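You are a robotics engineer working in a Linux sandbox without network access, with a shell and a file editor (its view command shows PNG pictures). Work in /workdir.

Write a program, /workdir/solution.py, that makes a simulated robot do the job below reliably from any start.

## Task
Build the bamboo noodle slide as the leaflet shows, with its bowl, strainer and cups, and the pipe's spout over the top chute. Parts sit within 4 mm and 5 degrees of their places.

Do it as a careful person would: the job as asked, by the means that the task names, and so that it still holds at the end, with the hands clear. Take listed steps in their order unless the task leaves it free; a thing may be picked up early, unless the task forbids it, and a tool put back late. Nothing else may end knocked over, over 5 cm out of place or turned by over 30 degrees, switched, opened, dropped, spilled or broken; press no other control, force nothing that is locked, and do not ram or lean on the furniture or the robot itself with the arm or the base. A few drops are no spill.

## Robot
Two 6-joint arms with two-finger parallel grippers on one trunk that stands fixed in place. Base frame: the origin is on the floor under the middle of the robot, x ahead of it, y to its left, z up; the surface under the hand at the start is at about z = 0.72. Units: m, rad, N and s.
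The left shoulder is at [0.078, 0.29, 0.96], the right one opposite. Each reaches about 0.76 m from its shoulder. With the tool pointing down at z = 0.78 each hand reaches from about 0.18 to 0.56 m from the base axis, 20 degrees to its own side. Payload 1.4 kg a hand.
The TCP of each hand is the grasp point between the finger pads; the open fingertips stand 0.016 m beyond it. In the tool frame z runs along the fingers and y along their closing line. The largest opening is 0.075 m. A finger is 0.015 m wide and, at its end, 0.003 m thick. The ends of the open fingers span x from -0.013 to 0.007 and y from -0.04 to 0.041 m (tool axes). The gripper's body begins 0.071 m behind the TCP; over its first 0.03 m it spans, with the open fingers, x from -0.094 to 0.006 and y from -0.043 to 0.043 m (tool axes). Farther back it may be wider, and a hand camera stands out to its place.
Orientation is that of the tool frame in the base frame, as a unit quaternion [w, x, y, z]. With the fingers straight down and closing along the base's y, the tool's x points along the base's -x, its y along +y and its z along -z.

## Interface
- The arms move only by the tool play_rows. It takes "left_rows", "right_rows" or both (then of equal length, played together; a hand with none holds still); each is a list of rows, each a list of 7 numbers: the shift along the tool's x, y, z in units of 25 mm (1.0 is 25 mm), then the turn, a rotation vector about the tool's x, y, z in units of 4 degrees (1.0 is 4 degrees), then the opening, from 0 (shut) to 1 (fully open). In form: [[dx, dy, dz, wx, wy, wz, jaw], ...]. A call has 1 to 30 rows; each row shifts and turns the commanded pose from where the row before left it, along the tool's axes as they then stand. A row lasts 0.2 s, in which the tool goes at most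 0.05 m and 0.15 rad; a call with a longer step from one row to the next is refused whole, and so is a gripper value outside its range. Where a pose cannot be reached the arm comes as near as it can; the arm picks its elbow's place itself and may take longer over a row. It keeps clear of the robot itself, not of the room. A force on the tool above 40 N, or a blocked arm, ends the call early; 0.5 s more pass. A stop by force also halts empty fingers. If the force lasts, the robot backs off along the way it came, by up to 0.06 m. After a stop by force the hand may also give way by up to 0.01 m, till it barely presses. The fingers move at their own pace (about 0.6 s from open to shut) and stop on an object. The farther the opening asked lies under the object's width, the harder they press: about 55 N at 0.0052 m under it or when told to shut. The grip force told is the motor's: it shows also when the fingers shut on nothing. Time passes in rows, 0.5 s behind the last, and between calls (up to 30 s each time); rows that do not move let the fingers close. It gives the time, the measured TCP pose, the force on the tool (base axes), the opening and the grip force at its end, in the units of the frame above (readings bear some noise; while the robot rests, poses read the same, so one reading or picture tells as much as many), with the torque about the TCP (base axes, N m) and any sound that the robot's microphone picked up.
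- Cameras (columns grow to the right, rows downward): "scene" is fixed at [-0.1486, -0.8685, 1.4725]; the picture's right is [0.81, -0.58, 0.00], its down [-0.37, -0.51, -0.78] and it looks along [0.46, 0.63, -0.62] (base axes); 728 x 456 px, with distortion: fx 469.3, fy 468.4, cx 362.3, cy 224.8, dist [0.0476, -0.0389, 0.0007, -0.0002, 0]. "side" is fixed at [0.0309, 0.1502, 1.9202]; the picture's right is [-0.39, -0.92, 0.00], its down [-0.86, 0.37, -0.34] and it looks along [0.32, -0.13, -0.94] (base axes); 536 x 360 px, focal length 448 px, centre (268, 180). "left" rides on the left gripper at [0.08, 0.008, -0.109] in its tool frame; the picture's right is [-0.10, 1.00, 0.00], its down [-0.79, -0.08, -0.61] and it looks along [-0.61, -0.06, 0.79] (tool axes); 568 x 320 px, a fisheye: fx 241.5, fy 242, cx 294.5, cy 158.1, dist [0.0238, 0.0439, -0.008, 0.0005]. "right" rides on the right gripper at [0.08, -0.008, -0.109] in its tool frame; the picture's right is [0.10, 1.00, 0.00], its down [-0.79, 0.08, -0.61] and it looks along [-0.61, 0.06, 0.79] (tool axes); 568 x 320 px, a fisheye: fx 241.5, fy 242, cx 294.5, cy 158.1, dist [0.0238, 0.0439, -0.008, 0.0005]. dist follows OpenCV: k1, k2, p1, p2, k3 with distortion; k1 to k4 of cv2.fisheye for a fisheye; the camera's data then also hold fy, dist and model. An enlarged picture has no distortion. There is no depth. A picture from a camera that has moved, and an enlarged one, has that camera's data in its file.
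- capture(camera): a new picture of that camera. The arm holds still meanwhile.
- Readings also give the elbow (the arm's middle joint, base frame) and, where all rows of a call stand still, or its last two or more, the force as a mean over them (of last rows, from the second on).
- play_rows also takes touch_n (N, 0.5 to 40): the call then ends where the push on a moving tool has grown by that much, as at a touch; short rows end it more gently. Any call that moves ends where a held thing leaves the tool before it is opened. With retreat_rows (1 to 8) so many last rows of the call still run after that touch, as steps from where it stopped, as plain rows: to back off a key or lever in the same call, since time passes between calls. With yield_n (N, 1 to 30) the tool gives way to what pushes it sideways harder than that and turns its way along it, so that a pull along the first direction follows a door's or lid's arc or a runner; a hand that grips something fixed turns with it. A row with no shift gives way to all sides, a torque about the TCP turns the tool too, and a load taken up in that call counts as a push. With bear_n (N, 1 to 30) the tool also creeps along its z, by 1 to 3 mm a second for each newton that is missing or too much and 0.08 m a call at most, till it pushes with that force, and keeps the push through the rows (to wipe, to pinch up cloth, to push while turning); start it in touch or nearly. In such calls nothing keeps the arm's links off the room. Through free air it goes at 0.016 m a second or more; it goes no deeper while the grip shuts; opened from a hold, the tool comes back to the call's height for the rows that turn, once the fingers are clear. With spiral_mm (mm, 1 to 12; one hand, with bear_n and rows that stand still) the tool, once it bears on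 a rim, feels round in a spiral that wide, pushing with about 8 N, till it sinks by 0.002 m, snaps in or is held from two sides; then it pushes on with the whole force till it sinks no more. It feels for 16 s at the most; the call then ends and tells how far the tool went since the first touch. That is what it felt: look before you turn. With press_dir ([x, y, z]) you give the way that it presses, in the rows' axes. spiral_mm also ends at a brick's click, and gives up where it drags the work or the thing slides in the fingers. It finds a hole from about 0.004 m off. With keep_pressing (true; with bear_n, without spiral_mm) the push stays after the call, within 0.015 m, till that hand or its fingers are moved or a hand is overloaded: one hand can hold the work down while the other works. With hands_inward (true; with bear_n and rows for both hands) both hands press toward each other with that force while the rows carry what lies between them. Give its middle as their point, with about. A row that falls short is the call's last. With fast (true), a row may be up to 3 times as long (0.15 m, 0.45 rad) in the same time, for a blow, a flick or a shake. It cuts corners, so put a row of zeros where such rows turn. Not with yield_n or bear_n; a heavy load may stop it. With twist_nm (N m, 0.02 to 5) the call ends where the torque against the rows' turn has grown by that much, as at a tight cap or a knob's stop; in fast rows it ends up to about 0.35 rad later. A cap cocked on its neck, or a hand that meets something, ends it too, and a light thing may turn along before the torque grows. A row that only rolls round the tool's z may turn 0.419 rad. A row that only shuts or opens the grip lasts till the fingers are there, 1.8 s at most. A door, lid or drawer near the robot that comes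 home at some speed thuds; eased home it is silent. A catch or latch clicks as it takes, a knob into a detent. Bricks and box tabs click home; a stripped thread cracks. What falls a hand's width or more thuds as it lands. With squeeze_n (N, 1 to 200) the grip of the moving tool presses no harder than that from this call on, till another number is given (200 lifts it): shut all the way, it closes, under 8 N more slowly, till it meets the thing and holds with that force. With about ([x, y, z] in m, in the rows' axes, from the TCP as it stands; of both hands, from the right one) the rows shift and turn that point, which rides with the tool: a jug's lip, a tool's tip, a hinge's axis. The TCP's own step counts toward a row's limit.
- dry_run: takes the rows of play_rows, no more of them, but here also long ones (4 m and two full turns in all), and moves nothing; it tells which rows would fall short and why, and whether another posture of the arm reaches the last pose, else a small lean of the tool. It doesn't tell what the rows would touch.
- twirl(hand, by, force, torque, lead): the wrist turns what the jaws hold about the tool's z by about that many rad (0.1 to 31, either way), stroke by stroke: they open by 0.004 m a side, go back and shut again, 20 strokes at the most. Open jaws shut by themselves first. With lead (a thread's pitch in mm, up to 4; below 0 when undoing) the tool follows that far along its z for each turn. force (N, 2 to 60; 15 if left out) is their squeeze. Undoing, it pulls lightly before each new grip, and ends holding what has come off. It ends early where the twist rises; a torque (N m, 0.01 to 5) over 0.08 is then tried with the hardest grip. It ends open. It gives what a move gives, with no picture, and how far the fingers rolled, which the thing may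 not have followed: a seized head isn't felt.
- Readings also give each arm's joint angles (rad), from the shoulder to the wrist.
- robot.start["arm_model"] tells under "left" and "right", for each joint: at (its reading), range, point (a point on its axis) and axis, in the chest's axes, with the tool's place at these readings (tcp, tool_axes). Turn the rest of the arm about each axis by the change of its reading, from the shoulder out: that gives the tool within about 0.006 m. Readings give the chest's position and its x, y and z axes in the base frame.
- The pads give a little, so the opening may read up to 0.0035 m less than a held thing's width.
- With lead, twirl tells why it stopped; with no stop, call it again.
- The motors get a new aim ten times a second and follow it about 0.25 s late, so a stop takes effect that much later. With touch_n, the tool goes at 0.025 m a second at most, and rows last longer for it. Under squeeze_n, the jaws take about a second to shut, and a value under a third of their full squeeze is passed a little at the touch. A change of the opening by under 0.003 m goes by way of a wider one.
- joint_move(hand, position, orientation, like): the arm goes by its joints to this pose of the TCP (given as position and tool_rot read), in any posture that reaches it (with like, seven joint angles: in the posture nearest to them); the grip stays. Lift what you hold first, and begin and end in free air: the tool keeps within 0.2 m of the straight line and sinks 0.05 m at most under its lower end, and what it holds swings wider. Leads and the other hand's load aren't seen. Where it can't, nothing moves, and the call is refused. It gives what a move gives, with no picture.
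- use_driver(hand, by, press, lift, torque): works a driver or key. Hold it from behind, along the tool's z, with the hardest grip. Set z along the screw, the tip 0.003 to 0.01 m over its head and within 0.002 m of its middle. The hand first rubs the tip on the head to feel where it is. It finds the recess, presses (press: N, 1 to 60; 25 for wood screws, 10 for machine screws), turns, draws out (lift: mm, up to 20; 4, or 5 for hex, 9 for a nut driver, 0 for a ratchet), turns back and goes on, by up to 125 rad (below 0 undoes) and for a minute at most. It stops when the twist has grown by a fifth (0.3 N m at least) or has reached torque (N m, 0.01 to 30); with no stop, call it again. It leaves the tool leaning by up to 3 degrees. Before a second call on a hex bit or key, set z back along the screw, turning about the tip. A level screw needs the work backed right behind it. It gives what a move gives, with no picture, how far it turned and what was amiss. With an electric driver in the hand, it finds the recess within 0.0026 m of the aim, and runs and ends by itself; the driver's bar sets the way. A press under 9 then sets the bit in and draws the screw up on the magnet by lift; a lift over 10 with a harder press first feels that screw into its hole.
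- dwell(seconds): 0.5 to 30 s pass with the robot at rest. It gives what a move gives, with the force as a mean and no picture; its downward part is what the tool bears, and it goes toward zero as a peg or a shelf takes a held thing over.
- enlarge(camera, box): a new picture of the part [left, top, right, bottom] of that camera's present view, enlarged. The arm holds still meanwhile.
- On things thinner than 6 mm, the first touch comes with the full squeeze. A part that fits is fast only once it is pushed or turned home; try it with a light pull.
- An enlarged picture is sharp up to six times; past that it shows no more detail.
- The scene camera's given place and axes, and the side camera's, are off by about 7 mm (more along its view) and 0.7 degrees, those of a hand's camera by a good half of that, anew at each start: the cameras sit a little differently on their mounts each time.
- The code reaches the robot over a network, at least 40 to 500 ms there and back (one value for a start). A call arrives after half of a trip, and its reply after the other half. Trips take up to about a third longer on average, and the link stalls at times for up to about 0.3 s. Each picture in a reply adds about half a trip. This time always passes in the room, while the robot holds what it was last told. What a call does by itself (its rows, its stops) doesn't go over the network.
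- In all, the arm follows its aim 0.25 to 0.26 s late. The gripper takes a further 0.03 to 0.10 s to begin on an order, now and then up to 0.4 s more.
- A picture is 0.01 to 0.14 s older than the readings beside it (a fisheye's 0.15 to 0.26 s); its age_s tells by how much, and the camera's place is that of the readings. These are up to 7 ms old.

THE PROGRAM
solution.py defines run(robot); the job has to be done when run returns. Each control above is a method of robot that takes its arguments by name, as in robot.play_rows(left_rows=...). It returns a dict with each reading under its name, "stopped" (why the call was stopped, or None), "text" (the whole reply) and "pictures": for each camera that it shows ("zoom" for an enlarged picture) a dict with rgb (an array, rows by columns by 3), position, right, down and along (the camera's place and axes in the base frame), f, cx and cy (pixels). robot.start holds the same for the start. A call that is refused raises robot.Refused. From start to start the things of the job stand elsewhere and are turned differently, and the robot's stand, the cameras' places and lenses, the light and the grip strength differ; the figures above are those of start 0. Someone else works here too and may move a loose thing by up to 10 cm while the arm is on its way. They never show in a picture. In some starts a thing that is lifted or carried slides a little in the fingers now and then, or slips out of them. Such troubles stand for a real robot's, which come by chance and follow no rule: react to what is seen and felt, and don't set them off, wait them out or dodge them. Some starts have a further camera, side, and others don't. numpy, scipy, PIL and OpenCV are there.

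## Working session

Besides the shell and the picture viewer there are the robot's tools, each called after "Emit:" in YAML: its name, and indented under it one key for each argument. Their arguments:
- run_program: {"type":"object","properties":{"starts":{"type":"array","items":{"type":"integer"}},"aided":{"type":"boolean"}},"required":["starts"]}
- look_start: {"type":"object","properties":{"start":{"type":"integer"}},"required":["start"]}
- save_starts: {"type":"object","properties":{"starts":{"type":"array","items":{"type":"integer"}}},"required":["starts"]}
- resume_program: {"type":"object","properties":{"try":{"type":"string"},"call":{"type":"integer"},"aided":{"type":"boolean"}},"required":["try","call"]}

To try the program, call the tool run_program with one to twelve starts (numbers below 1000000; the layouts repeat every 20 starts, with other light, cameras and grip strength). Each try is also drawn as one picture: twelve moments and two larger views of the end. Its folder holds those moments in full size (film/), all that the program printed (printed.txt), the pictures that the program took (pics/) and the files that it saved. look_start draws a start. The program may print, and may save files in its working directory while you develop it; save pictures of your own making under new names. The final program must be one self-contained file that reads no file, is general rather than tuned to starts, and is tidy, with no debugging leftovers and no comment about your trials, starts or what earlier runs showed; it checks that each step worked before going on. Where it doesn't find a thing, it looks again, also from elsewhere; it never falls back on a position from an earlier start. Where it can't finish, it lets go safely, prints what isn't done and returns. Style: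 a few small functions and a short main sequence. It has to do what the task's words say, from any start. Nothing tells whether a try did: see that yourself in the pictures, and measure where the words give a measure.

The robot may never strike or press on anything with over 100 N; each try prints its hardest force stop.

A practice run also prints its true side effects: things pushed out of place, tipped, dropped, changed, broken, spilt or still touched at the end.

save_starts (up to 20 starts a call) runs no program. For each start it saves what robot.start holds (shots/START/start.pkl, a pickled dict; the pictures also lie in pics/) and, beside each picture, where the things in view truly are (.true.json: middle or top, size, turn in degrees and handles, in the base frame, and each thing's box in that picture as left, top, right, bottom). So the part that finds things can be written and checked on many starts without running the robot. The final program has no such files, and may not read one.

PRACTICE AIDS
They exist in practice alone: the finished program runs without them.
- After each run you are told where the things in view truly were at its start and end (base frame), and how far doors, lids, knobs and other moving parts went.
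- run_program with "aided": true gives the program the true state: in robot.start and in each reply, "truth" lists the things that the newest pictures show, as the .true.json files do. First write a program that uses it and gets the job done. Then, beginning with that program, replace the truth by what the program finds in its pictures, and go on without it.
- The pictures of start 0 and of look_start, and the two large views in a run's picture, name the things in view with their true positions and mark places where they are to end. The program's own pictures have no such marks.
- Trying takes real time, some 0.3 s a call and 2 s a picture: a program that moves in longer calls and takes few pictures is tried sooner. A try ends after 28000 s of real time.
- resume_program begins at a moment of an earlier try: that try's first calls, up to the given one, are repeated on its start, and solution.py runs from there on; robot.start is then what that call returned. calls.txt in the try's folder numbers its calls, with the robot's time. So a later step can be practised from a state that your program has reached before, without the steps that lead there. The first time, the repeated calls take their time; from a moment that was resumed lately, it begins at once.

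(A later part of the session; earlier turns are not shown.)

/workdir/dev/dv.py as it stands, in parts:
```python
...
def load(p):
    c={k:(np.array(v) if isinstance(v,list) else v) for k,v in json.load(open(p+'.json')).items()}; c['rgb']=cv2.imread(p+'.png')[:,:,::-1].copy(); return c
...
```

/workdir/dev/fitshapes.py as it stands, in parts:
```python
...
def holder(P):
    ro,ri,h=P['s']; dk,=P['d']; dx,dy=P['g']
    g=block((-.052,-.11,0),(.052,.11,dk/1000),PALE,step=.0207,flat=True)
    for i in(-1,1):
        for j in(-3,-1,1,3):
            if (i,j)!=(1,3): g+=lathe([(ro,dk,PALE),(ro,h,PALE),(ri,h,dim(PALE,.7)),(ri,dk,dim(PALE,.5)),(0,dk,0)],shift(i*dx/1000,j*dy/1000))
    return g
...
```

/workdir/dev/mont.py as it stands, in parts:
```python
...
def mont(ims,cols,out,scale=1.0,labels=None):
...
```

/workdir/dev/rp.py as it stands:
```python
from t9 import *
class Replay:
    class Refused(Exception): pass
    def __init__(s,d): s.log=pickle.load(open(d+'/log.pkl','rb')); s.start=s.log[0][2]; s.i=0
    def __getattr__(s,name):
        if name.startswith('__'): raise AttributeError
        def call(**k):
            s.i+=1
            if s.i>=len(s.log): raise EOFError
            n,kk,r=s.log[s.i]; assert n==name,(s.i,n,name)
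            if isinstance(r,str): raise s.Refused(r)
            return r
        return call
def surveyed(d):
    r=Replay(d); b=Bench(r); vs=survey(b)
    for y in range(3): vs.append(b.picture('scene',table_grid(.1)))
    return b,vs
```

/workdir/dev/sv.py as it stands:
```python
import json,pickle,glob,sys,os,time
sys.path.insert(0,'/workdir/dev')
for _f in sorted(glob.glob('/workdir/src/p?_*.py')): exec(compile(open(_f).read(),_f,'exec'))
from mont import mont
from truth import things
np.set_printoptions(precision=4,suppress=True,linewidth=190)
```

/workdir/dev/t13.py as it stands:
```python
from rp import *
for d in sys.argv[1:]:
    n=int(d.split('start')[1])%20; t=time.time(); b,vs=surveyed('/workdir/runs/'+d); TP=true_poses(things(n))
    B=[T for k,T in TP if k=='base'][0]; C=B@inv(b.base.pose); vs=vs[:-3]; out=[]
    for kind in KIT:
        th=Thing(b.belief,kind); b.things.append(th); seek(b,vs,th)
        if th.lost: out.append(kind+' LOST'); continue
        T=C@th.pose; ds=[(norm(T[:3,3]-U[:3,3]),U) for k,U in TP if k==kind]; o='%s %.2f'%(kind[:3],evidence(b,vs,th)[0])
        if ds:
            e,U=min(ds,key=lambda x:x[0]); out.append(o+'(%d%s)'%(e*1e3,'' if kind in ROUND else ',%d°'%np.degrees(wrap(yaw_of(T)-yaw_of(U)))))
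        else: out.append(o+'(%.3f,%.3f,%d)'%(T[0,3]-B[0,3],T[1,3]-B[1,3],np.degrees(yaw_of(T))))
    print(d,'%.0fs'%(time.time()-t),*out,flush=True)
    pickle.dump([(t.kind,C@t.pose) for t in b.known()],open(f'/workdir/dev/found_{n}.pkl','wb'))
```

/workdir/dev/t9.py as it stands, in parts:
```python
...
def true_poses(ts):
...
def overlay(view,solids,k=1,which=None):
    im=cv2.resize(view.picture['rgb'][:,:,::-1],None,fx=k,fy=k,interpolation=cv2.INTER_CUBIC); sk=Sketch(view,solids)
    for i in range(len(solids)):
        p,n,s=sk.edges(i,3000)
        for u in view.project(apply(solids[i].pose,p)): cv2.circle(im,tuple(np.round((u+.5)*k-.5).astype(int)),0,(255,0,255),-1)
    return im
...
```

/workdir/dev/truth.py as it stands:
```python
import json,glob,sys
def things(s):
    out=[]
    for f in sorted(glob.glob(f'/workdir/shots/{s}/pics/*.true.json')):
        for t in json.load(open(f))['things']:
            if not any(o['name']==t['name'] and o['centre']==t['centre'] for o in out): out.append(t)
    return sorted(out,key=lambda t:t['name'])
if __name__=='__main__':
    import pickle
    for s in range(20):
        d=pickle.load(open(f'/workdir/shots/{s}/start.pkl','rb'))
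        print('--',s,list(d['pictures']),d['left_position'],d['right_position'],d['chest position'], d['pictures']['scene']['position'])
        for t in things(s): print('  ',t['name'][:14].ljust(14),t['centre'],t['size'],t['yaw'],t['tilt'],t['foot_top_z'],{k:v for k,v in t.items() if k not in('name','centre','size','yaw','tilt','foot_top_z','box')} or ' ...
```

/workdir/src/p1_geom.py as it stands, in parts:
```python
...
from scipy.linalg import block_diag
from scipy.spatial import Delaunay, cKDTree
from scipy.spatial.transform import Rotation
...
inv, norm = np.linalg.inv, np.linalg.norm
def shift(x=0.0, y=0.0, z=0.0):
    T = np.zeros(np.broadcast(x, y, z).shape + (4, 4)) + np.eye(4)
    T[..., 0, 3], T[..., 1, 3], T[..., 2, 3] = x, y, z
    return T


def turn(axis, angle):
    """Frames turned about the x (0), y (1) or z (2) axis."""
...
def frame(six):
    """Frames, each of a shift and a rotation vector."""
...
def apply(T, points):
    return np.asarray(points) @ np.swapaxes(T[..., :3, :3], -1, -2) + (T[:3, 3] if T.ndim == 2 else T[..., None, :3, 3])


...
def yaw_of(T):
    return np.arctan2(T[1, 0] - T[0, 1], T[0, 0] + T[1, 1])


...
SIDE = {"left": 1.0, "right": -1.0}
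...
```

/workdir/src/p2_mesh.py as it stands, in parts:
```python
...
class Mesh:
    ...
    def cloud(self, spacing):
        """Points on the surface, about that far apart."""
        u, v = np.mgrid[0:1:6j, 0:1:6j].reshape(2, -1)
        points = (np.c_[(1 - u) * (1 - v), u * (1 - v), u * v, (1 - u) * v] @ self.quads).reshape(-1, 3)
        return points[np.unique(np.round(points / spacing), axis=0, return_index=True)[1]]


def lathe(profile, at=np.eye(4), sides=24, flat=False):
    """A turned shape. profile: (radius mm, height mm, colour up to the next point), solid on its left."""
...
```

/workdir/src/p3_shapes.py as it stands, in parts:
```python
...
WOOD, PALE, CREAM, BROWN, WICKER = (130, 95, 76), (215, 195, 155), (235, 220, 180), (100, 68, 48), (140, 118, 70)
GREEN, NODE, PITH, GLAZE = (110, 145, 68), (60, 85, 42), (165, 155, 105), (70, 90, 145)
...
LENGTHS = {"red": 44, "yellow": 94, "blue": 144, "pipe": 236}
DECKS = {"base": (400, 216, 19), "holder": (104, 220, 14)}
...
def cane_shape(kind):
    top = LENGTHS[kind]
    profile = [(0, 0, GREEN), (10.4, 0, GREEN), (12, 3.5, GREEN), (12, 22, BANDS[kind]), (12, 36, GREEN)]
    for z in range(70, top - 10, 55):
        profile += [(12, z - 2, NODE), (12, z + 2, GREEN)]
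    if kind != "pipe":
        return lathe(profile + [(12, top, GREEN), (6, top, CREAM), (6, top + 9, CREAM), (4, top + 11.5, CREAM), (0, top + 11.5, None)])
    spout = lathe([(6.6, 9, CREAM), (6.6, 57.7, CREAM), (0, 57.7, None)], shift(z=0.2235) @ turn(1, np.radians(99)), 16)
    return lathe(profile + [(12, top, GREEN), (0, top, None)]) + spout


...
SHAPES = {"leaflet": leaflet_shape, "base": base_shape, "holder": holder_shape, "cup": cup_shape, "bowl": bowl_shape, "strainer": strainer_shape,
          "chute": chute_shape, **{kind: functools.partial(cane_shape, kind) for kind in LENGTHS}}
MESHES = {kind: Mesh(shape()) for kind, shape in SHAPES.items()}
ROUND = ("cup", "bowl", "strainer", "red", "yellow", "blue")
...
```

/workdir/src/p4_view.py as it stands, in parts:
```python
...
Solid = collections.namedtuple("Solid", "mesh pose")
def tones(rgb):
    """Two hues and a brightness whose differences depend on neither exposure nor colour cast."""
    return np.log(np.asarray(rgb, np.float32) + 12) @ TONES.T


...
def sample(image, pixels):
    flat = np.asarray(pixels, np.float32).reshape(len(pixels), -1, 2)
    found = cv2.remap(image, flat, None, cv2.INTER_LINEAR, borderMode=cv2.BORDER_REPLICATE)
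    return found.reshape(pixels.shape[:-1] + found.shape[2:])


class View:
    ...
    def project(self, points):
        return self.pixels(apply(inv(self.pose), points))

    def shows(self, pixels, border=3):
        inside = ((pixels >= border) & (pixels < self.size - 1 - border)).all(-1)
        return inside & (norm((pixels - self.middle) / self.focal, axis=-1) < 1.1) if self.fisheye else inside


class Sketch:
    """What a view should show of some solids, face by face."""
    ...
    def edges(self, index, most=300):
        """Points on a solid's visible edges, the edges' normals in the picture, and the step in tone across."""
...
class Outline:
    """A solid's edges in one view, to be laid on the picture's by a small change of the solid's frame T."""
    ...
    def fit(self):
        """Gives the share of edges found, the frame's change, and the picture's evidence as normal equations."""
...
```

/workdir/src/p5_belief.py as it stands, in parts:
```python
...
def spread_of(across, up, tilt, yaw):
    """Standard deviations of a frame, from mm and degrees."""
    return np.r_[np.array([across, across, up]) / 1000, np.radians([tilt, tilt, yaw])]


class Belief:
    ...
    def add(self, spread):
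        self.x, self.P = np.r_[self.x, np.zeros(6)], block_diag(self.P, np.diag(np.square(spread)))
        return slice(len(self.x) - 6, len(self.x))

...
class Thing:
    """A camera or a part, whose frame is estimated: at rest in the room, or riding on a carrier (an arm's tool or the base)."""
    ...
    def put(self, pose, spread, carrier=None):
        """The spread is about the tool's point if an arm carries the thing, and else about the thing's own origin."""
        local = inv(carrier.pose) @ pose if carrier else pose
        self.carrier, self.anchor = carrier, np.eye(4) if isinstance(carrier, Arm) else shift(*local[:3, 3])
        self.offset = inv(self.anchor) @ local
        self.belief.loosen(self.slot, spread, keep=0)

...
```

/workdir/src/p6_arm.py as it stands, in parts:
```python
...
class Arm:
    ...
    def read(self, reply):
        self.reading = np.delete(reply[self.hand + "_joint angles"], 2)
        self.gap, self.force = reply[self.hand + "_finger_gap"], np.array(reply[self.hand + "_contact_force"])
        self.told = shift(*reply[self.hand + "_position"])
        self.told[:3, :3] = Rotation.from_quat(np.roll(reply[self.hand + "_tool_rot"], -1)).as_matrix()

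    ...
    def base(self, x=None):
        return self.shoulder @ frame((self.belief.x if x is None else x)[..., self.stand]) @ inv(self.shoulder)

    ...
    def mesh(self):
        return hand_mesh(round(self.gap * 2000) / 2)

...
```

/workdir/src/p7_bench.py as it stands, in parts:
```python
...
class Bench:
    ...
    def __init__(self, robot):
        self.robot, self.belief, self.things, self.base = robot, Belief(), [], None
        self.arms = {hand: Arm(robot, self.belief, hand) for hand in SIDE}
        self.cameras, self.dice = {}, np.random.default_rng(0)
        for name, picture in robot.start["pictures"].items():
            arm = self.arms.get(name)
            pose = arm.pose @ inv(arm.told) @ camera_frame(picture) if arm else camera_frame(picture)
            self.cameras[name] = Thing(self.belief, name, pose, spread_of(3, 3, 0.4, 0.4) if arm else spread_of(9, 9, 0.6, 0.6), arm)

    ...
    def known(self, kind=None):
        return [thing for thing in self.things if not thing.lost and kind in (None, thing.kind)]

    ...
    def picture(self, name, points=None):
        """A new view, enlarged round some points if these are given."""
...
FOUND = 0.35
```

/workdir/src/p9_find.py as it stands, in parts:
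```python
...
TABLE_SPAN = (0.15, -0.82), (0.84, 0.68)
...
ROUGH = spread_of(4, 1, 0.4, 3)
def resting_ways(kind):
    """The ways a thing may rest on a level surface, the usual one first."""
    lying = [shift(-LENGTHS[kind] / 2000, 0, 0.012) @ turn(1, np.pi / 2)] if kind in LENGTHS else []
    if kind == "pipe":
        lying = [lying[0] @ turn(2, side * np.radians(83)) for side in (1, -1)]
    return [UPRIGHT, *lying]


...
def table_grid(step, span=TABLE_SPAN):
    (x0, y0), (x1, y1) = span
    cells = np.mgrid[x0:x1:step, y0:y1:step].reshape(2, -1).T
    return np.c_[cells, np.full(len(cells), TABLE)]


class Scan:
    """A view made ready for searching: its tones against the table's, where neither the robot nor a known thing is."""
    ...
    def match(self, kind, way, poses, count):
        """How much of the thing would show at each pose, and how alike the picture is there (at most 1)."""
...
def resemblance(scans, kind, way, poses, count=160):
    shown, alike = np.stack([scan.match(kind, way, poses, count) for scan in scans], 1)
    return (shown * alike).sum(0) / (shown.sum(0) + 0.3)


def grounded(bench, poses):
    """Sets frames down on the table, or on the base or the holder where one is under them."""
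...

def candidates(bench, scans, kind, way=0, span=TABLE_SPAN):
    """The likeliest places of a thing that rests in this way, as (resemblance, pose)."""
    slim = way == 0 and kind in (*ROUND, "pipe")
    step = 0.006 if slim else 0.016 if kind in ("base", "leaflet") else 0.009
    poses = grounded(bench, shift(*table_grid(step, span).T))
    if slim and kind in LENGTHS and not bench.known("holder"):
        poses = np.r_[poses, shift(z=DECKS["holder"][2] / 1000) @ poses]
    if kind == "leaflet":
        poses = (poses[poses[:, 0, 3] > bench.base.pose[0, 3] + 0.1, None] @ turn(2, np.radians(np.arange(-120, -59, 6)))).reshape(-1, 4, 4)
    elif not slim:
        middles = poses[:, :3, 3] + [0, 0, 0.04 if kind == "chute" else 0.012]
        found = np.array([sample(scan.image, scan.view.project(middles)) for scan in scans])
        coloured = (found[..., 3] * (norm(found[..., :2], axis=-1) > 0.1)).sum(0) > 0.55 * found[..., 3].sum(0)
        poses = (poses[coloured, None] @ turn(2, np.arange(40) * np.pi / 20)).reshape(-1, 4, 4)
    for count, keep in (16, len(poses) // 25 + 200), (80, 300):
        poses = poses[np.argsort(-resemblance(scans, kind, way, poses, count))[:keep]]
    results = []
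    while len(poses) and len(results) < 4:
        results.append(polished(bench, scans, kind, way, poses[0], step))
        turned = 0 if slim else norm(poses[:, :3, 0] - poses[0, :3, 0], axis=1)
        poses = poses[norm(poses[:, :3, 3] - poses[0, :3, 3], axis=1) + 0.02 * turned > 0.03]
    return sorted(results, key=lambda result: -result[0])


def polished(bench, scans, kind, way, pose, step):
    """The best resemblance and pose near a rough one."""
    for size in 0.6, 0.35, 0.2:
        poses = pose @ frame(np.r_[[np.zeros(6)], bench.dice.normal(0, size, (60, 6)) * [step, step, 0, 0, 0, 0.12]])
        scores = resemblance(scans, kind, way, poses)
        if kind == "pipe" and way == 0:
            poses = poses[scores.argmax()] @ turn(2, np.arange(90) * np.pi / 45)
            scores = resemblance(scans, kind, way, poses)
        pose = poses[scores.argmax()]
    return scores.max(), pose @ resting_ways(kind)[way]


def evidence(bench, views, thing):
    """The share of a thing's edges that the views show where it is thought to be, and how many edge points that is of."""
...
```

```bash
cd /workdir/src; python - <<'E'
s=open('p3_shapes.py').read()
s=s.replace('''    spout = lathe([(6.6, 9, CREAM), (6.6, 57.7, CREAM), (0, 57.7, None)], shift(z=0.2235) @ turn(1, np.radians(99)), 16)
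    return lathe(profile + [(12, top, GREEN), (0, top, None)]) + spout
''','''    return lathe(profile + [(12, top, GREEN), (0, top, None)]) + spout_shape()


def spout_shape():
    return lathe([(6.6, 9, CREAM), (6.6, 57.7, CREAM), (0, 57.7, None)], shift(z=0.2235) @ turn(1, np.radians(99)), 16)
''')
s=s.replace('''"chute": chute_shape, **''','''"chute": chute_shape, "spout": spout_shape, **''')
open('p3_shapes.py','w').write(s)
s=open('p9_find.py').read()
s=s.replace('''        if kind == "pipe" and way == 0:
            poses = poses[scores.argmax()] @ turn(2, np.arange(90) * np.pi / 45)
            scores = resemblance(scans, kind, way, poses)
        pose = poses[scores.argmax()]
''','''        pose = poses[scores.argmax()]
        if kind == "pipe" and way == 0:
            poses = pose @ turn(2, np.arange(90) * np.pi / 45)
            pose = poses[resemblance(scans, "spout", 0, poses).argmax()]
''')
open('p9_find.py','w').write(s)
E
cd ../dev; cat > t14.py <<'E'
from rp import *
d=sys.argv[1]; n=int(d.split('start')[1])%20; b,vs=surveyed('/workdir/runs/'+d); TP=true_poses(things(n))
B=[T for k,T in TP if k=='base'][0]; C=b.base.pose@inv(B); vs=vs[:-3]
for k,T in TP:
    if k not in('base','pipe','holder','red','cup','bowl'): b.add(k,C@T,np.zeros(6))
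scans=[Scan(v,b.known()) for v in vs]
P=C@dict(TP)['pipe']; ps=P@turn(2,np.radians(np.arange(-180,180,15)))
print(resemblance(scans,'spout',0,ps).round(2)); print(resemblance(scans,'pipe',0,ps).round(2))
b.add('pipe',P,np.zeros(6)); scans=[Scan(v,b.known()) for v in vs]
H=C@dict(TP)['holder']; print('holder',resemblance(scans,'holder',0,H[None]),[np.round(s.match('holder',0,H[None],160),2).ravel().tolist() for s in scans])
for kind in 'holder','leaflet':
  for s,T in candidates(b,scans,kind):
    th=Thing(b.belief,kind,T,np.zeros(6)); print(kind,round(s,2),T[:3,3],np.degrees(yaw_of(T)),evidence(b,vs,th))
mont([overlay(v,b.known()+[Solid(MESHES['holder'],H)]) for v in vs],3,'/workdir/v/m.png',1)
E
python t14.py 009_start0;python t14.py 009_start4
```

```text
[0.09 0.16 0.16 0.1  0.15 0.14 0.18 0.2  0.16 0.16 0.18 0.2  0.3  0.21 0.18 0.17 0.17 0.14 0.11 0.1  0.09 0.09 0.05 0.08]
[0.65 0.57 0.62 0.67 0.66 0.71 0.69 0.68 0.71 0.71 0.69 0.71 0.7  0.69 0.7  0.69 0.69 0.69 0.69 0.69 0.71 0.7  0.67 0.68]
holder [0.5282] [[0.24, 0.67], [0.27, 0.51], [0.0, 0.0], [0.29, 0.59], [0.29, 0.52], [0.11, 0.52], [0.34, 0.66], [0.3, 0.6], [0.12, 0.62], [0.06, 0.58], [0.0, 0.0], [0.33, 0.62]]
holder 0.53 [ 0.4298 -0.3972  0.72  ] -97.31386548770348 (np.float32(0.6698738), 1615.000000001)
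holder 0.5 [ 0.1851 -0.8371  0.72  ] -124.38260875004286 (np.float32(0.17430195), 286.000000001)
holder 0.49 [ 0.1415 -0.8263  0.72  ] -134.28921766524832 (np.float32(0.18196608), 301.000000001)
holder 0.49 [ 0.1332 -0.8126  0.72  ] 24.37079059508012 (np.float32(0.17162892), 312.000000001)
leaflet 0.46 [ 0.5929 -0.148   0.72  ] -92.37081333968425 (np.float32(0.28762883), 2988.000000001)
leaflet 0.46 [ 0.5926 -0.149   0.72  ] -91.98059014924162 (np.float32(0.2964874), 2984.000000001)
leaflet 0.33 [ 0.7937 -0.8399  0.72  ] -111.13185649224658 (np.float32(0.05517153), 1658.000000001)
leaflet 0.33 [ 0.7785 -0.8362  0.72  ] -109.21038455123784 (np.float32(0.056743693), 1716.000000001)
[0.08 0.09 0.07 0.04 0.05 0.11 0.21 0.18 0.09 0.16 0.19 0.28 0.32 0.38 0.24 0.2  0.17 0.15 0.14 0.11 0.08 0.1  0.08 0.07]
[0.66 0.67 0.7  0.67 0.67 0.63 0.57 0.61 0.63 0.59 0.62 0.67 0.69 0.69 0.68 0.65 0.65 0.68 0.63 0.63 0.66 0.65 0.66 0.66]
holder [0.5645] [[0.12, 0.75], [0.23, 0.69], [0.05, 0.67], [0.25, 0.47], [0.3, 0.62], [0.31, 0.69], [0.25, 0.72], [0.3, 0.55], [0.06, 0.77], [0.18, 0.66], [0.0, 0.14], [0.28, 0.62]]
holder 0.6 [ 0.212  -0.5544  0.72  ] 179.71522517246842 (np.float32(0.20937969), 1206.000000001)
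holder 0.6 [ 0.2118 -0.5797  0.72  ] -1.3526352888540178 (np.float32(0.21654962), 1076.000000001)
holder 0.6 [ 0.2117 -0.5578  0.72  ] -1.1010777020674034 (np.float32(0.21004665), 1122.000000001)
holder 0.59 [ 0.2106 -0.6069  0.72  ] -3.7938587176880127 (np.float32(0.22610214), 1012.000000001)
leaflet 0.36 [ 0.7833 -0.1173  0.72  ] -105.90248232846045 (np.float32(0.24274519), 2709.000000001)
leaflet 0.33 [ 0.7481 -0.2171  0.72  ] -90.41699390847167 (np.float32(0.26651585), 2696.000000001)
leaflet 0.32 [ 0.8665 -0.7808  0.72  ] -95.89856076372588 (np.float32(0.09677776), 2017.000000001)
leaflet 0.31 [ 0.8508 -0.8241  0.72  ] -97.87801263396952 (np.float32(0.11588889), 1931.000000001)
```

View /workdir/v/m.png

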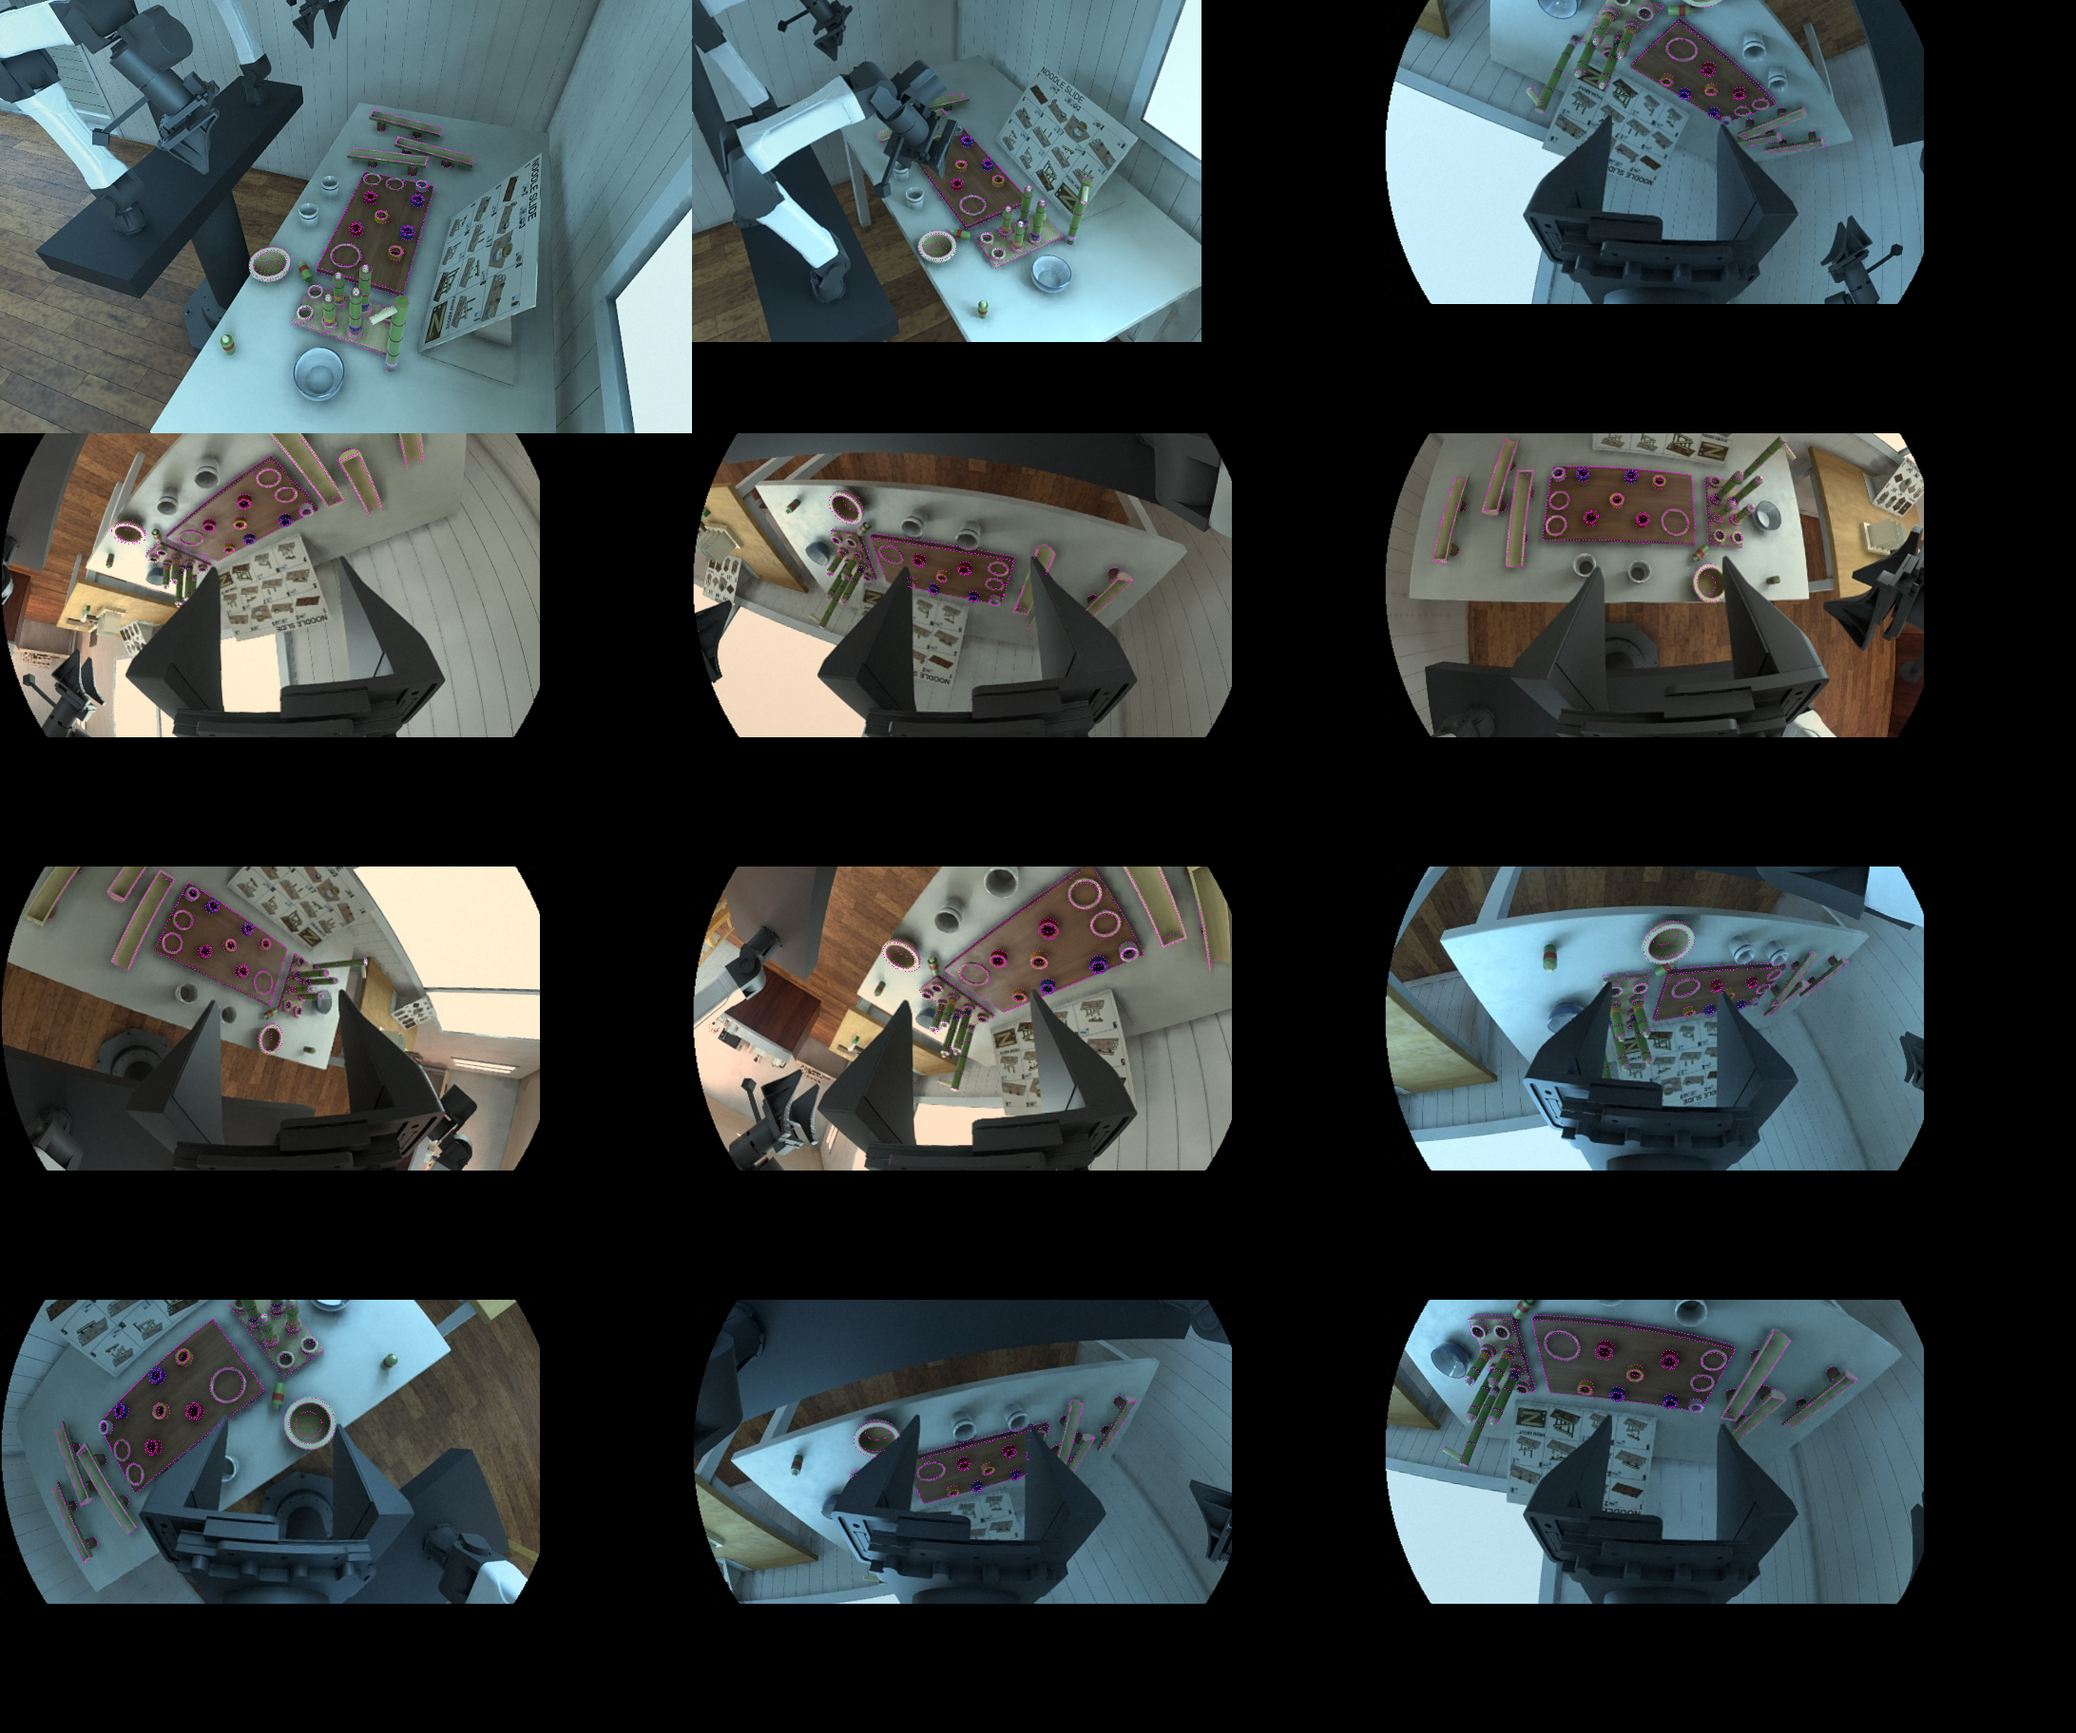

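```bash
cd /workdir/src; python - <<'E'
s=open('p9_find.py').read()
a=s.index('def candidates')
s=s[:a]+'''def table_top(scans):
    """The area in which the views show mostly the table's plain tone."""
    cells = table_grid(0.02)
    found = np.array([sample(scan.image, scan.view.project(cells)) for scan in scans])
    seen, plain = found[..., 3].sum(0), (found[..., 3] * (norm(found[..., :2], axis=-1) < 0.13)).sum(0)
    area = ((seen > 0.9) & (plain > 0.7 * seen)).reshape(len(np.unique(cells[:, 0])), -1)
    return Delaunay(cells[binary_dilation(binary_opening(area, np.ones((3, 3)))).ravel(), :2])


def candidates(bench, scans, kind, way=0, span=TABLE_SPAN):
    """The likeliest places of a thing that rests in this way, as (resemblance, pose)."""
    slim = way == 0 and kind in (*ROUND, "pipe")
    step = 0.006 if slim else 0.014 if kind in ("base", "leaflet") else 0.009
    cells = table_grid(step, span)
    poses = grounded(bench, shift(*(cells[bench.table.find_simplex(cells[:, :2]) >= 0] if bench.table else cells).T))
    if slim and kind in LENGTHS and not bench.known("holder"):
        poses = np.r_[poses, shift(z=DECKS["holder"][2] / 1000) @ poses]
    if kind == "leaflet":
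        poses = (poses[poses[:, 0, 3] > bench.base.pose[0, 3] + 0.1, None] @ turn(2, np.radians(np.arange(-115, -64, 5)))).reshape(-1, 4, 4)
    elif not slim:
        middles = poses[:, :3, 3] + [0, 0, 0.04 if kind == "chute" else 0.012]
        found = np.array([sample(scan.image, scan.view.project(middles)) for scan in scans])
        coloured = (found[..., 3] * (norm(found[..., :2], axis=-1) > 0.1)).sum(0) > 0.55 * found[..., 3].sum(0)
        poses = (poses[coloured, None] @ turn(2, np.arange(40) * np.pi / 20)).reshape(-1, 4, 4)
    for count, keep in (max(16, 600000 // (len(poses) + 5000)), len(poses) // 25 + 200), (120, 300):
        poses = poses[np.argsort(-resemblance(scans, kind, way, poses, count))[:keep]]
    results = []
    while len(poses) and len(results) < 5:
        results.append(polished(bench, scans, kind, way, poses[0], step))
        turned = 0 if slim else norm(poses[:, :3, 0] - poses[0, :3, 0], axis=1)
        poses = poses[norm(poses[:, :3, 3] - poses[0, :3, 3], axis=1) + 0.02 * turned > 0.03]
    return sorted(results, key=lambda result: -result[0])


def polished(bench, scans, kind, way, pose, step):
    """The best resemblance and pose near a rough one."""
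    for size in 0.6, 0.35, 0.2:
        poses = pose @ frame(np.r_[[np.zeros(6)], bench.dice.normal(0, size, (60, 6)) * [step, step, 0, 0, 0, 0.12]])
        scores = resemblance(scans, kind, way, poses)
        pose = poses[scores.argmax()]
    return scores.max(), pose @ resting_ways(kind)[way]


def evidence(views, solid, others):
    """The share of a solid's edges that the views show where it is thought to be; NaN if it is in none of them."""
    found, seen, spread = 0, 0, np.diag(spread_of(3, 3, 1, 3) ** 2)
    for view in views:
        if view.shows(view.project(apply(solid.pose, solid.mesh.cloud(0.03)))).any():
            points, normals, steps = Sketch(view, [solid, *others]).edges(0)
            if len(points) >= 14:
                T = inv(view.pose) @ solid.pose @ shift(*points.mean(0))
                found += len(points) * Outline(view, T, spread, points - points.mean(0), normals, steps).fit()[0]
                seen += len(points)
    return found / seen if seen else np.nan


def with_spout_found(bench, views, pose):
    """The pipe's frame, turned to where its spout shows best."""
    poses = pose @ turn(2, np.arange(30) * np.pi / 15)
    views = [*views, *(bench.picture(name, apply(poses, MESHES["spout"].centre).reshape(-1, 3)) for name in bench.fixed)]
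    return poses[np.nan_to_num([evidence(views, Solid(MESHES["spout"], pose), []) for pose in poses]).argmax()]


def seek(bench, views, thing):
    """Looks for a lost thing: first standing on the table, then lying, then on the base or the holder."""
    for on_decks in False, True:
        scans = [Scan(view, bench.known(), on_decks) for view in views]
        for way in range(len(resting_ways(thing.kind))):
            for score, pose in candidates(bench, scans, thing.kind, way):
                if score > 0.33 and evidence(views, Solid(thing.mesh, pose), bench.known()) > (0.22 if thing.kind == "leaflet" else FOUND):
                    thing.put(with_spout_found(bench, views, pose) if (thing.kind, way) == ("pipe", 0) else pose, ROUGH)
                    thing.lost = False
                    return


'''
open('p9_find.py','w').write(s)
s=open('p1_geom.py').read()
s=s.replace("from scipy.spatial import Del","from scipy.ndimage import binary_dilation, binary_opening\nfrom scipy.spatial import Del")
open('p1_geom.py','w').write(s)
s=open('p7_bench.py').read()
s=s.replace("self.cameras, self.dice = {}, np.random.default_rng(0)","self.cameras, self.table, self.dice = {}, None, np.random.default_rng(0)\n        self.fixed = [name for name in robot.start[\"pictures\"] if name not in SIDE]")
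open('p7_bench.py','w').write(s)
E
cd ../dev; python - <<'E'
s=open('t13.py').read()
s=s.replace("vs=vs[:-3]; out=[]","zs=vs[-3:]; vs=vs[:-3]; out=[]; b.table=table_top([Scan(v) for v in vs]); out.append(str(b.table.points.min(0).round(2))+str(b.table.points.max(0).round(2))); b.fixed=['scene']; b.picture=lambda n,p: zs[0]")
s=s.replace("evidence(b,vs,th)[0]","evidence(vs,th,[o for o in b.known() if o is not th])")
open('t13.py','w').write(s)
E
export OMP_NUM_THREADS=1 OPENBLAS_NUM_THREADS=1; python t13.py 009_start0 > /tmp/a.txt & python t13.py 009_start4; wait; cat /tmp/a.txt
```

```text
009_start4 51s [ 0.15 -0.76][0.83 0.66] chu 0.81(1,0°) chu 0.62(1,0°) chu 0.63(0,0°) str 0.66(2) pip 0.52(2,41°) yel 0.50(2) yel 0.57(1) blu 0.61(1) blu 0.58(2) hol 0.60(0,0°) lea 0.32(0.173,-0.111,-92) bow 0.65(2) red 0.65(1) red 0.70(1) cup 0.59(1) cup 0.53(1)
009_start0 46s [ 0.15 -0.82][0.83 0.66] chu 0.80(2,0°) chu 0.66(3,0°) chu 0.62(2,0°) str 0.63(2) pip 0.60(1,-81°) yel 0.49(1) yel 0.60(1) blu 0.54(1) blu 0.56(0) hol 0.66(0,0°) lea 0.30(0.166,-0.048,-94) bow 0.55(4) red 0.54(0) red 0.66(1) cup 0.54(1) cup 0.54(2)
```

```bash
cd /workdir/dev; cat > t14.py <<'E'
from rp import *
ims=[]
for d in sys.argv[1:]:
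    n=int(d.split('start')[1])%20; b,vs=surveyed('/workdir/runs/'+d); TP=true_poses(things(n))
    B=[T for k,T in TP if k=='base'][0]; C=b.base.pose@inv(B)
    P=C@dict(TP)['pipe']; ps=P@turn(2,np.radians(np.arange(-180,180,15)))
    for i,v in enumerate(vs):
        e=np.array([evidence([v],Solid(MESHES['spout'],p),[]) for p in ps])
        if not np.isnan(e).all():
            print(i,' '.join('%2d'%(x*10) if x==x else ' .' for x in e))
            u=v.project(apply(P,[0.02,0,.22])); im=overlay(v,[Solid(MESHES['pipe'],P)],3); im=cv2.copyMakeBorder(im,150,150,150,150,0); x,y=np.clip(u*3,0,v.size*3).astype(int); ims.append(im[y:y+300,x:x+300])
mont(ims,8,'/workdir/v/m.png',.8)
E
python t14.py 009_start0 009_start4
```

```text
0  .  .  .  .  .  .  .  .  .  0  3  1  3  .  .  .  .  .  .  .  .  .  .  .
2  0  0  .  .  .  .  .  0  1  0  2  3  .  .  .  .  .  .  .  .  .  0  0  0
6  .  .  1  .  .  .  .  .  .  .  .  .  .  .  .  .  .  .  .  .  0  .  .  .
12  .  0  0  1  2  1  1  2  1  0  1  1  4  2  0  .  .  .  .  .  .  .  .  .
0  0  .  .  .  .  .  .  .  .  0  1  1  1  1  0  5  2  0  0  0  0  0  0  0
2  .  .  .  .  .  .  .  .  .  .  .  .  .  5  .  .  .  .  .  .  .  .  .  .
5  .  .  .  .  0  .  .  .  .  .  .  .  .  .  .  .  .  .  .  .  .  .  .  .
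12  .  0  0  4  0  1  1  1  0  0  1  1  1  0  1  3  1  0  0  0  0  0  0  0
13  0  0  0  3  1  0  1  0  0  1  .  .  .  .  .  .  .  .  .  .  .  .  0  1
```

View /workdir/v/m.png

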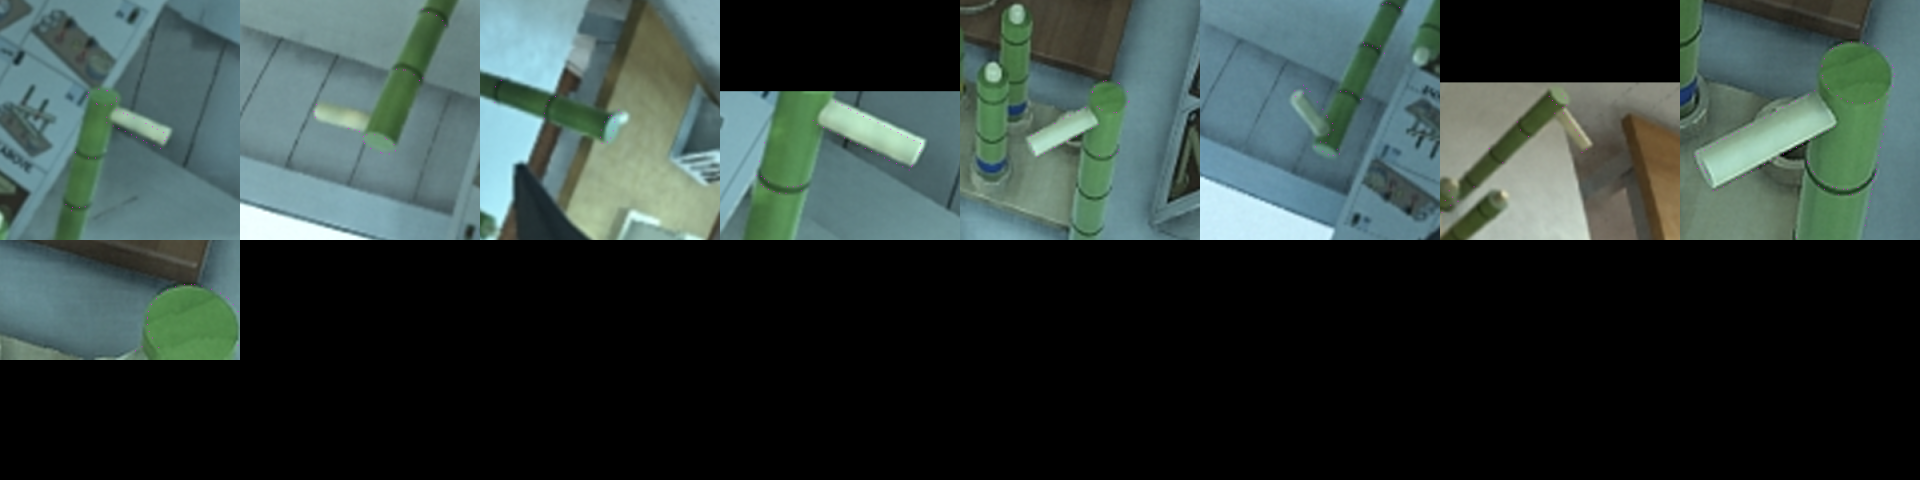

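```bash
cd /workdir/dev; cat > t15.py <<'E'
from rp import *
acc={}
for d in sys.argv[1:]:
    n=int(d.split('start')[1])%20; b,vs=surveyed('/workdir/runs/'+d); TP=true_poses(things(n))
    B=[T for k,T in TP if k=='base'][0]; C=b.base.pose@inv(B)
    S=[Solid(MESHES[k],C@T) for k,T in TP]; K=[k for k,T in TP]
    L=dict(pickle.load(open(f'found_{n}.pkl','rb')))['leaflet']; S.append(Solid(MESHES['leaflet'],C@L)); K.append('leaflet')
    for v in vs:
        sk=Sketch(v,S); lg=np.log(v.picture['rgb'].astype('f4')+12); raw=np.concatenate([s.mesh.colour for s in sk.solids]); 
        code=np.r_[(raw.round()@[1,512,512**2]).astype(int)*32+sk.owner[:-1]%32,-1][sk.faces].astype('f8'); pure=(cv2.erode(code,np.ones((3,3)))==cv2.dilate(code,np.ones((3,3))))
        free=cv2.erode((sk.faces<0).astype('u1'),np.ones((7,7)))
        for i,k in enumerate(K):
            g=table_grid(.01,(S[i].pose[:2,3]-.1-.12*(k in('base','leaflet')),S[i].pose[:2,3]+.1+.12*(k in('base','leaflet')))); g=g[g[:,0]>B[0,3]-.2]; u=v.project(g); u=u[v.shows(u)]
            if len(u)<20: continue
            u=u[sample(free,u)>0]
            if len(u)<20: continue
            t=np.median(sample(lg,u),0); m=(sk.owner[sk.faces]==i)&pure
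            for c in np.unique(code[m]):
                mm=m&(code==c)
                if mm.sum()>=6:
                    f=sk.faces[mm]; light=np.median(sk.colour[f].sum(1)/raw[f].sum(1))
                    acc.setdefault((k if k not in('red','yellow','blue') else 'post',tuple(raw[f[0]].round().astype(int).tolist())),[]).append((np.exp(np.median(lg[mm],0)-t)*202-12)/light)
for k in sorted(acc):
    a=np.array(acc[k]); print(k,len(a),np.median(a,0).round(),(tones(a).std(0)).round(2), 'diff',(tones(np.median(a,0))-tones(k[1])).round(2))
E
python t15.py 009_start0 009_start4
```

```text
('base', (28, 40, 78)) 17 [22. 33. 77.] [0.11 0.09 0.14] diff [-0.03 -0.14 -0.06]
('base', (39, 28, 23)) 18 [34. 23. 17.] [0.09 0.17 0.06] diff [ 0.04  0.06 -0.08]
('base', (55, 80, 155)) 29 [ 57.  69. 129.] [0.07 0.09 0.08] diff [ 0.15  0.12 -0.05]
('base', (90, 33, 31)) 22 [94. 22. 20.] [0.08 0.05 0.15] diff [ 0.32  0.16 -0.11]
('base', (98, 98, 98)) 8 [124. 121. 121.] [0.03 0.02 0.14] diff [0.02 0.01 0.12]
('base', (112, 92, 35)) 18 [106.  84.  16.] [0.02 0.09 0.16] diff [ 0.03  0.43 -0.13]
('base', (130, 95, 76)) 30 [138. 100.  81.] [0.03 0.05 0.05] diff [ 0.01 -0.    0.03]
('base', (161, 146, 116)) 7 [177. 155. 129.] [0.02 0.02 0.1 ] diff [ 0.03 -0.03  0.05]
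('base', (180, 66, 62)) 30 [155.  64.  58.] [0.14 0.1  0.09] diff [-0.11 -0.03 -0.05]
('base', (195, 195, 195)) 26 [180. 173. 174.] [0.02 0.02 0.09] diff [ 0.04  0.01 -0.06]
('base', (215, 195, 155)) 30 [199. 174. 146.] [0.02 0.03 0.08] diff [ 0.03 -0.04 -0.05]
('base', (225, 185, 70)) 28 [194. 156.  56.] [0.02 0.18 0.09] diff [ 0.02  0.04 -0.1 ]
('bowl', (70, 90, 145)) 24 [ 82.  91. 106.] [0.08 0.09 0.15] diff [ 0.13  0.36 -0.03]
('bowl', (150, 150, 160)) 15 [136. 146. 153.] [0.02 0.03 0.14] diff [-0.06 -0.02 -0.03]
('bowl', (190, 195, 210)) 23 [129. 142. 149.] [0.06 0.05 0.1 ] diff [-0.06 -0.01 -0.2 ]
('chute', (100, 68, 48)) 54 [132.  99.  83.] [0.05 0.06 0.17] diff [-0.07 -0.17  0.21]
('chute', (110, 145, 68)) 35 [164. 182. 122.] [0.05 0.07 0.08] diff [ 0.16 -0.23  0.22]
('chute', (132, 124, 84)) 12 [189. 179. 144.] [0.01 0.02 0.08] diff [-0.01 -0.15  0.23]
('chute', (165, 155, 105)) 68 [205. 191. 154.] [0.03 0.02 0.2 ] diff [ 0.01 -0.15  0.15]
('chute', (215, 195, 155)) 54 [249. 231. 199.] [0.02 0.03 0.1 ] diff [-0.02 -0.08  0.11]
('cup', (55, 80, 155)) 6 [ 83. 112. 155.] [0.17 0.14 0.11] diff [0.05 0.32 0.13]
('cup', (98, 98, 98)) 18 [60. 59. 58.] [0.03 0.03 0.09] diff [ 0.01  0.03 -0.26]
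('cup', (146, 146, 146)) 48 [125. 125. 125.] [0.02 0.03 0.13] diff [ 0.    0.   -0.08]
('cup', (195, 195, 195)) 38 [208. 207. 210.] [0.02 0.02 0.14] diff [ 0.   -0.01  0.04]
('cup', (224, 224, 224)) 19 [197. 195. 197.] [0.02 0.02 0.1 ] diff [ 0.01 -0.   -0.08]
('holder', (161, 146, 116)) 15 [101.  88.  69.] [0.02 0.04 0.21] diff [ 0.03  0.01 -0.27]
('holder', (215, 195, 155)) 19 [162. 143. 118.] [0.02 0.02 0.12] diff [ 0.03 -0.02 -0.16]
('leaflet', (100, 68, 48)) 25 [138. 123. 107.] [0.06 0.04 0.08] diff [-0.24 -0.27  0.3 ]
('leaflet', (114, 114, 114)) 12 [213. 211. 215.] [0.11 0.09 0.43] diff [ 0.01 -0.01  0.35]
('leaflet', (150, 135, 115)) 26 [202. 191. 182.] [0.03 0.02 0.09] diff [-0.05 -0.12  0.2 ]
('leaflet', (195, 195, 195)) 27 [261. 256. 258.] [0.01 0.01 0.08] diff [0.02 0.   0.16]
('pipe', (60, 85, 42)) 1 [76. 98. 53.] [0. 0. 0.] diff [ 0.07 -0.02  0.1 ]
('pipe', (110, 145, 68)) 18 [105. 127.  76.] [0.04 0.09 0.13] diff [ 0.08 -0.17 -0.01]
('pipe', (195, 195, 195)) 11 [150. 149. 141.] [0.02 0.02 0.17] diff [ 0.01  0.06 -0.16]
('pipe', (235, 220, 180)) 13 [234. 194. 173.] [0.05 0.04 0.09] diff [ 0.12 -0.02 -0.03]
('post', (55, 80, 155)) 13 [ 66.  80. 123.] [0.06 0.18 0.15] diff [ 0.15  0.29 -0.01]
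('post', (60, 85, 42)) 5 [114. 144.  80.] [0.05 0.02 0.09] diff [ 0.09 -0.02  0.31]
('post', (110, 145, 68)) 117 [121. 136.  86.] [0.05 0.12 0.15] diff [ 0.14 -0.19  0.05]
('post', (180, 66, 62)) 32 [144.  63.  58.] [0.17 0.09 0.1 ] diff [-0.17 -0.07 -0.06]
('post', (225, 185, 70)) 31 [174. 139.  54.] [0.05 0.13 0.18] diff [ 0.02 -0.04 -0.14]
('post', (235, 220, 180)) 101 [203. 196. 163.] [0.04 0.05 0.19] diff [-0.03 -0.03 -0.07]
('strainer', (140, 118, 70)) 22 [95. 79. 55.] [0.03 0.04 0.13] diff [ 0.01 -0.15 -0.18]
('strainer', (172, 156, 124)) 19 [146. 135. 102.] [0.02 0.05 0.19] diff [-0.02  0.03 -0.09]
('strainer', (215, 195, 155)) 13 [171. 157. 124.] [0.03 0.04 0.16] diff [-0.01 -0.   -0.13]
('strainer', (235, 220, 180)) 23 [243. 225. 195.] [0.04 0.03 0.06] diff [ 0.01 -0.05  0.03]
```

```bash
cd /workdir/dev; sed -i 's/astype(int)),0,(255,0,255),-1)/astype(int)),int(k>=2),(255,0,255),-1)/' t9.py; python t14.py 009_start4 >/dev/null; grep -o '"name": "bamboo water[^}]*' /workdir/shots/4/pics/000_scene.true.json | head -2; python -c "
from truth import *
print([t for t in things(4) if 'water' in t['name']])"
```

```text
"name": "bamboo water pipe", "centre": [0.68, -0.385, 0.838], "size": [0.069, 0.024, 0.236], "yaw": -135.0, "tilt": 0, "foot_top_z": [0.72, 0.956], "box": [388, 311, 430, 391]
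[{'name': 'bamboo water pipe', 'centre': [0.68, -0.385, 0.838], 'size': [0.069, 0.024, 0.236], 'yaw': -135.0, 'tilt': 0, 'foot_top_z': [0.72, 0.956], 'box': [38, 206, 121, 302]}]
```

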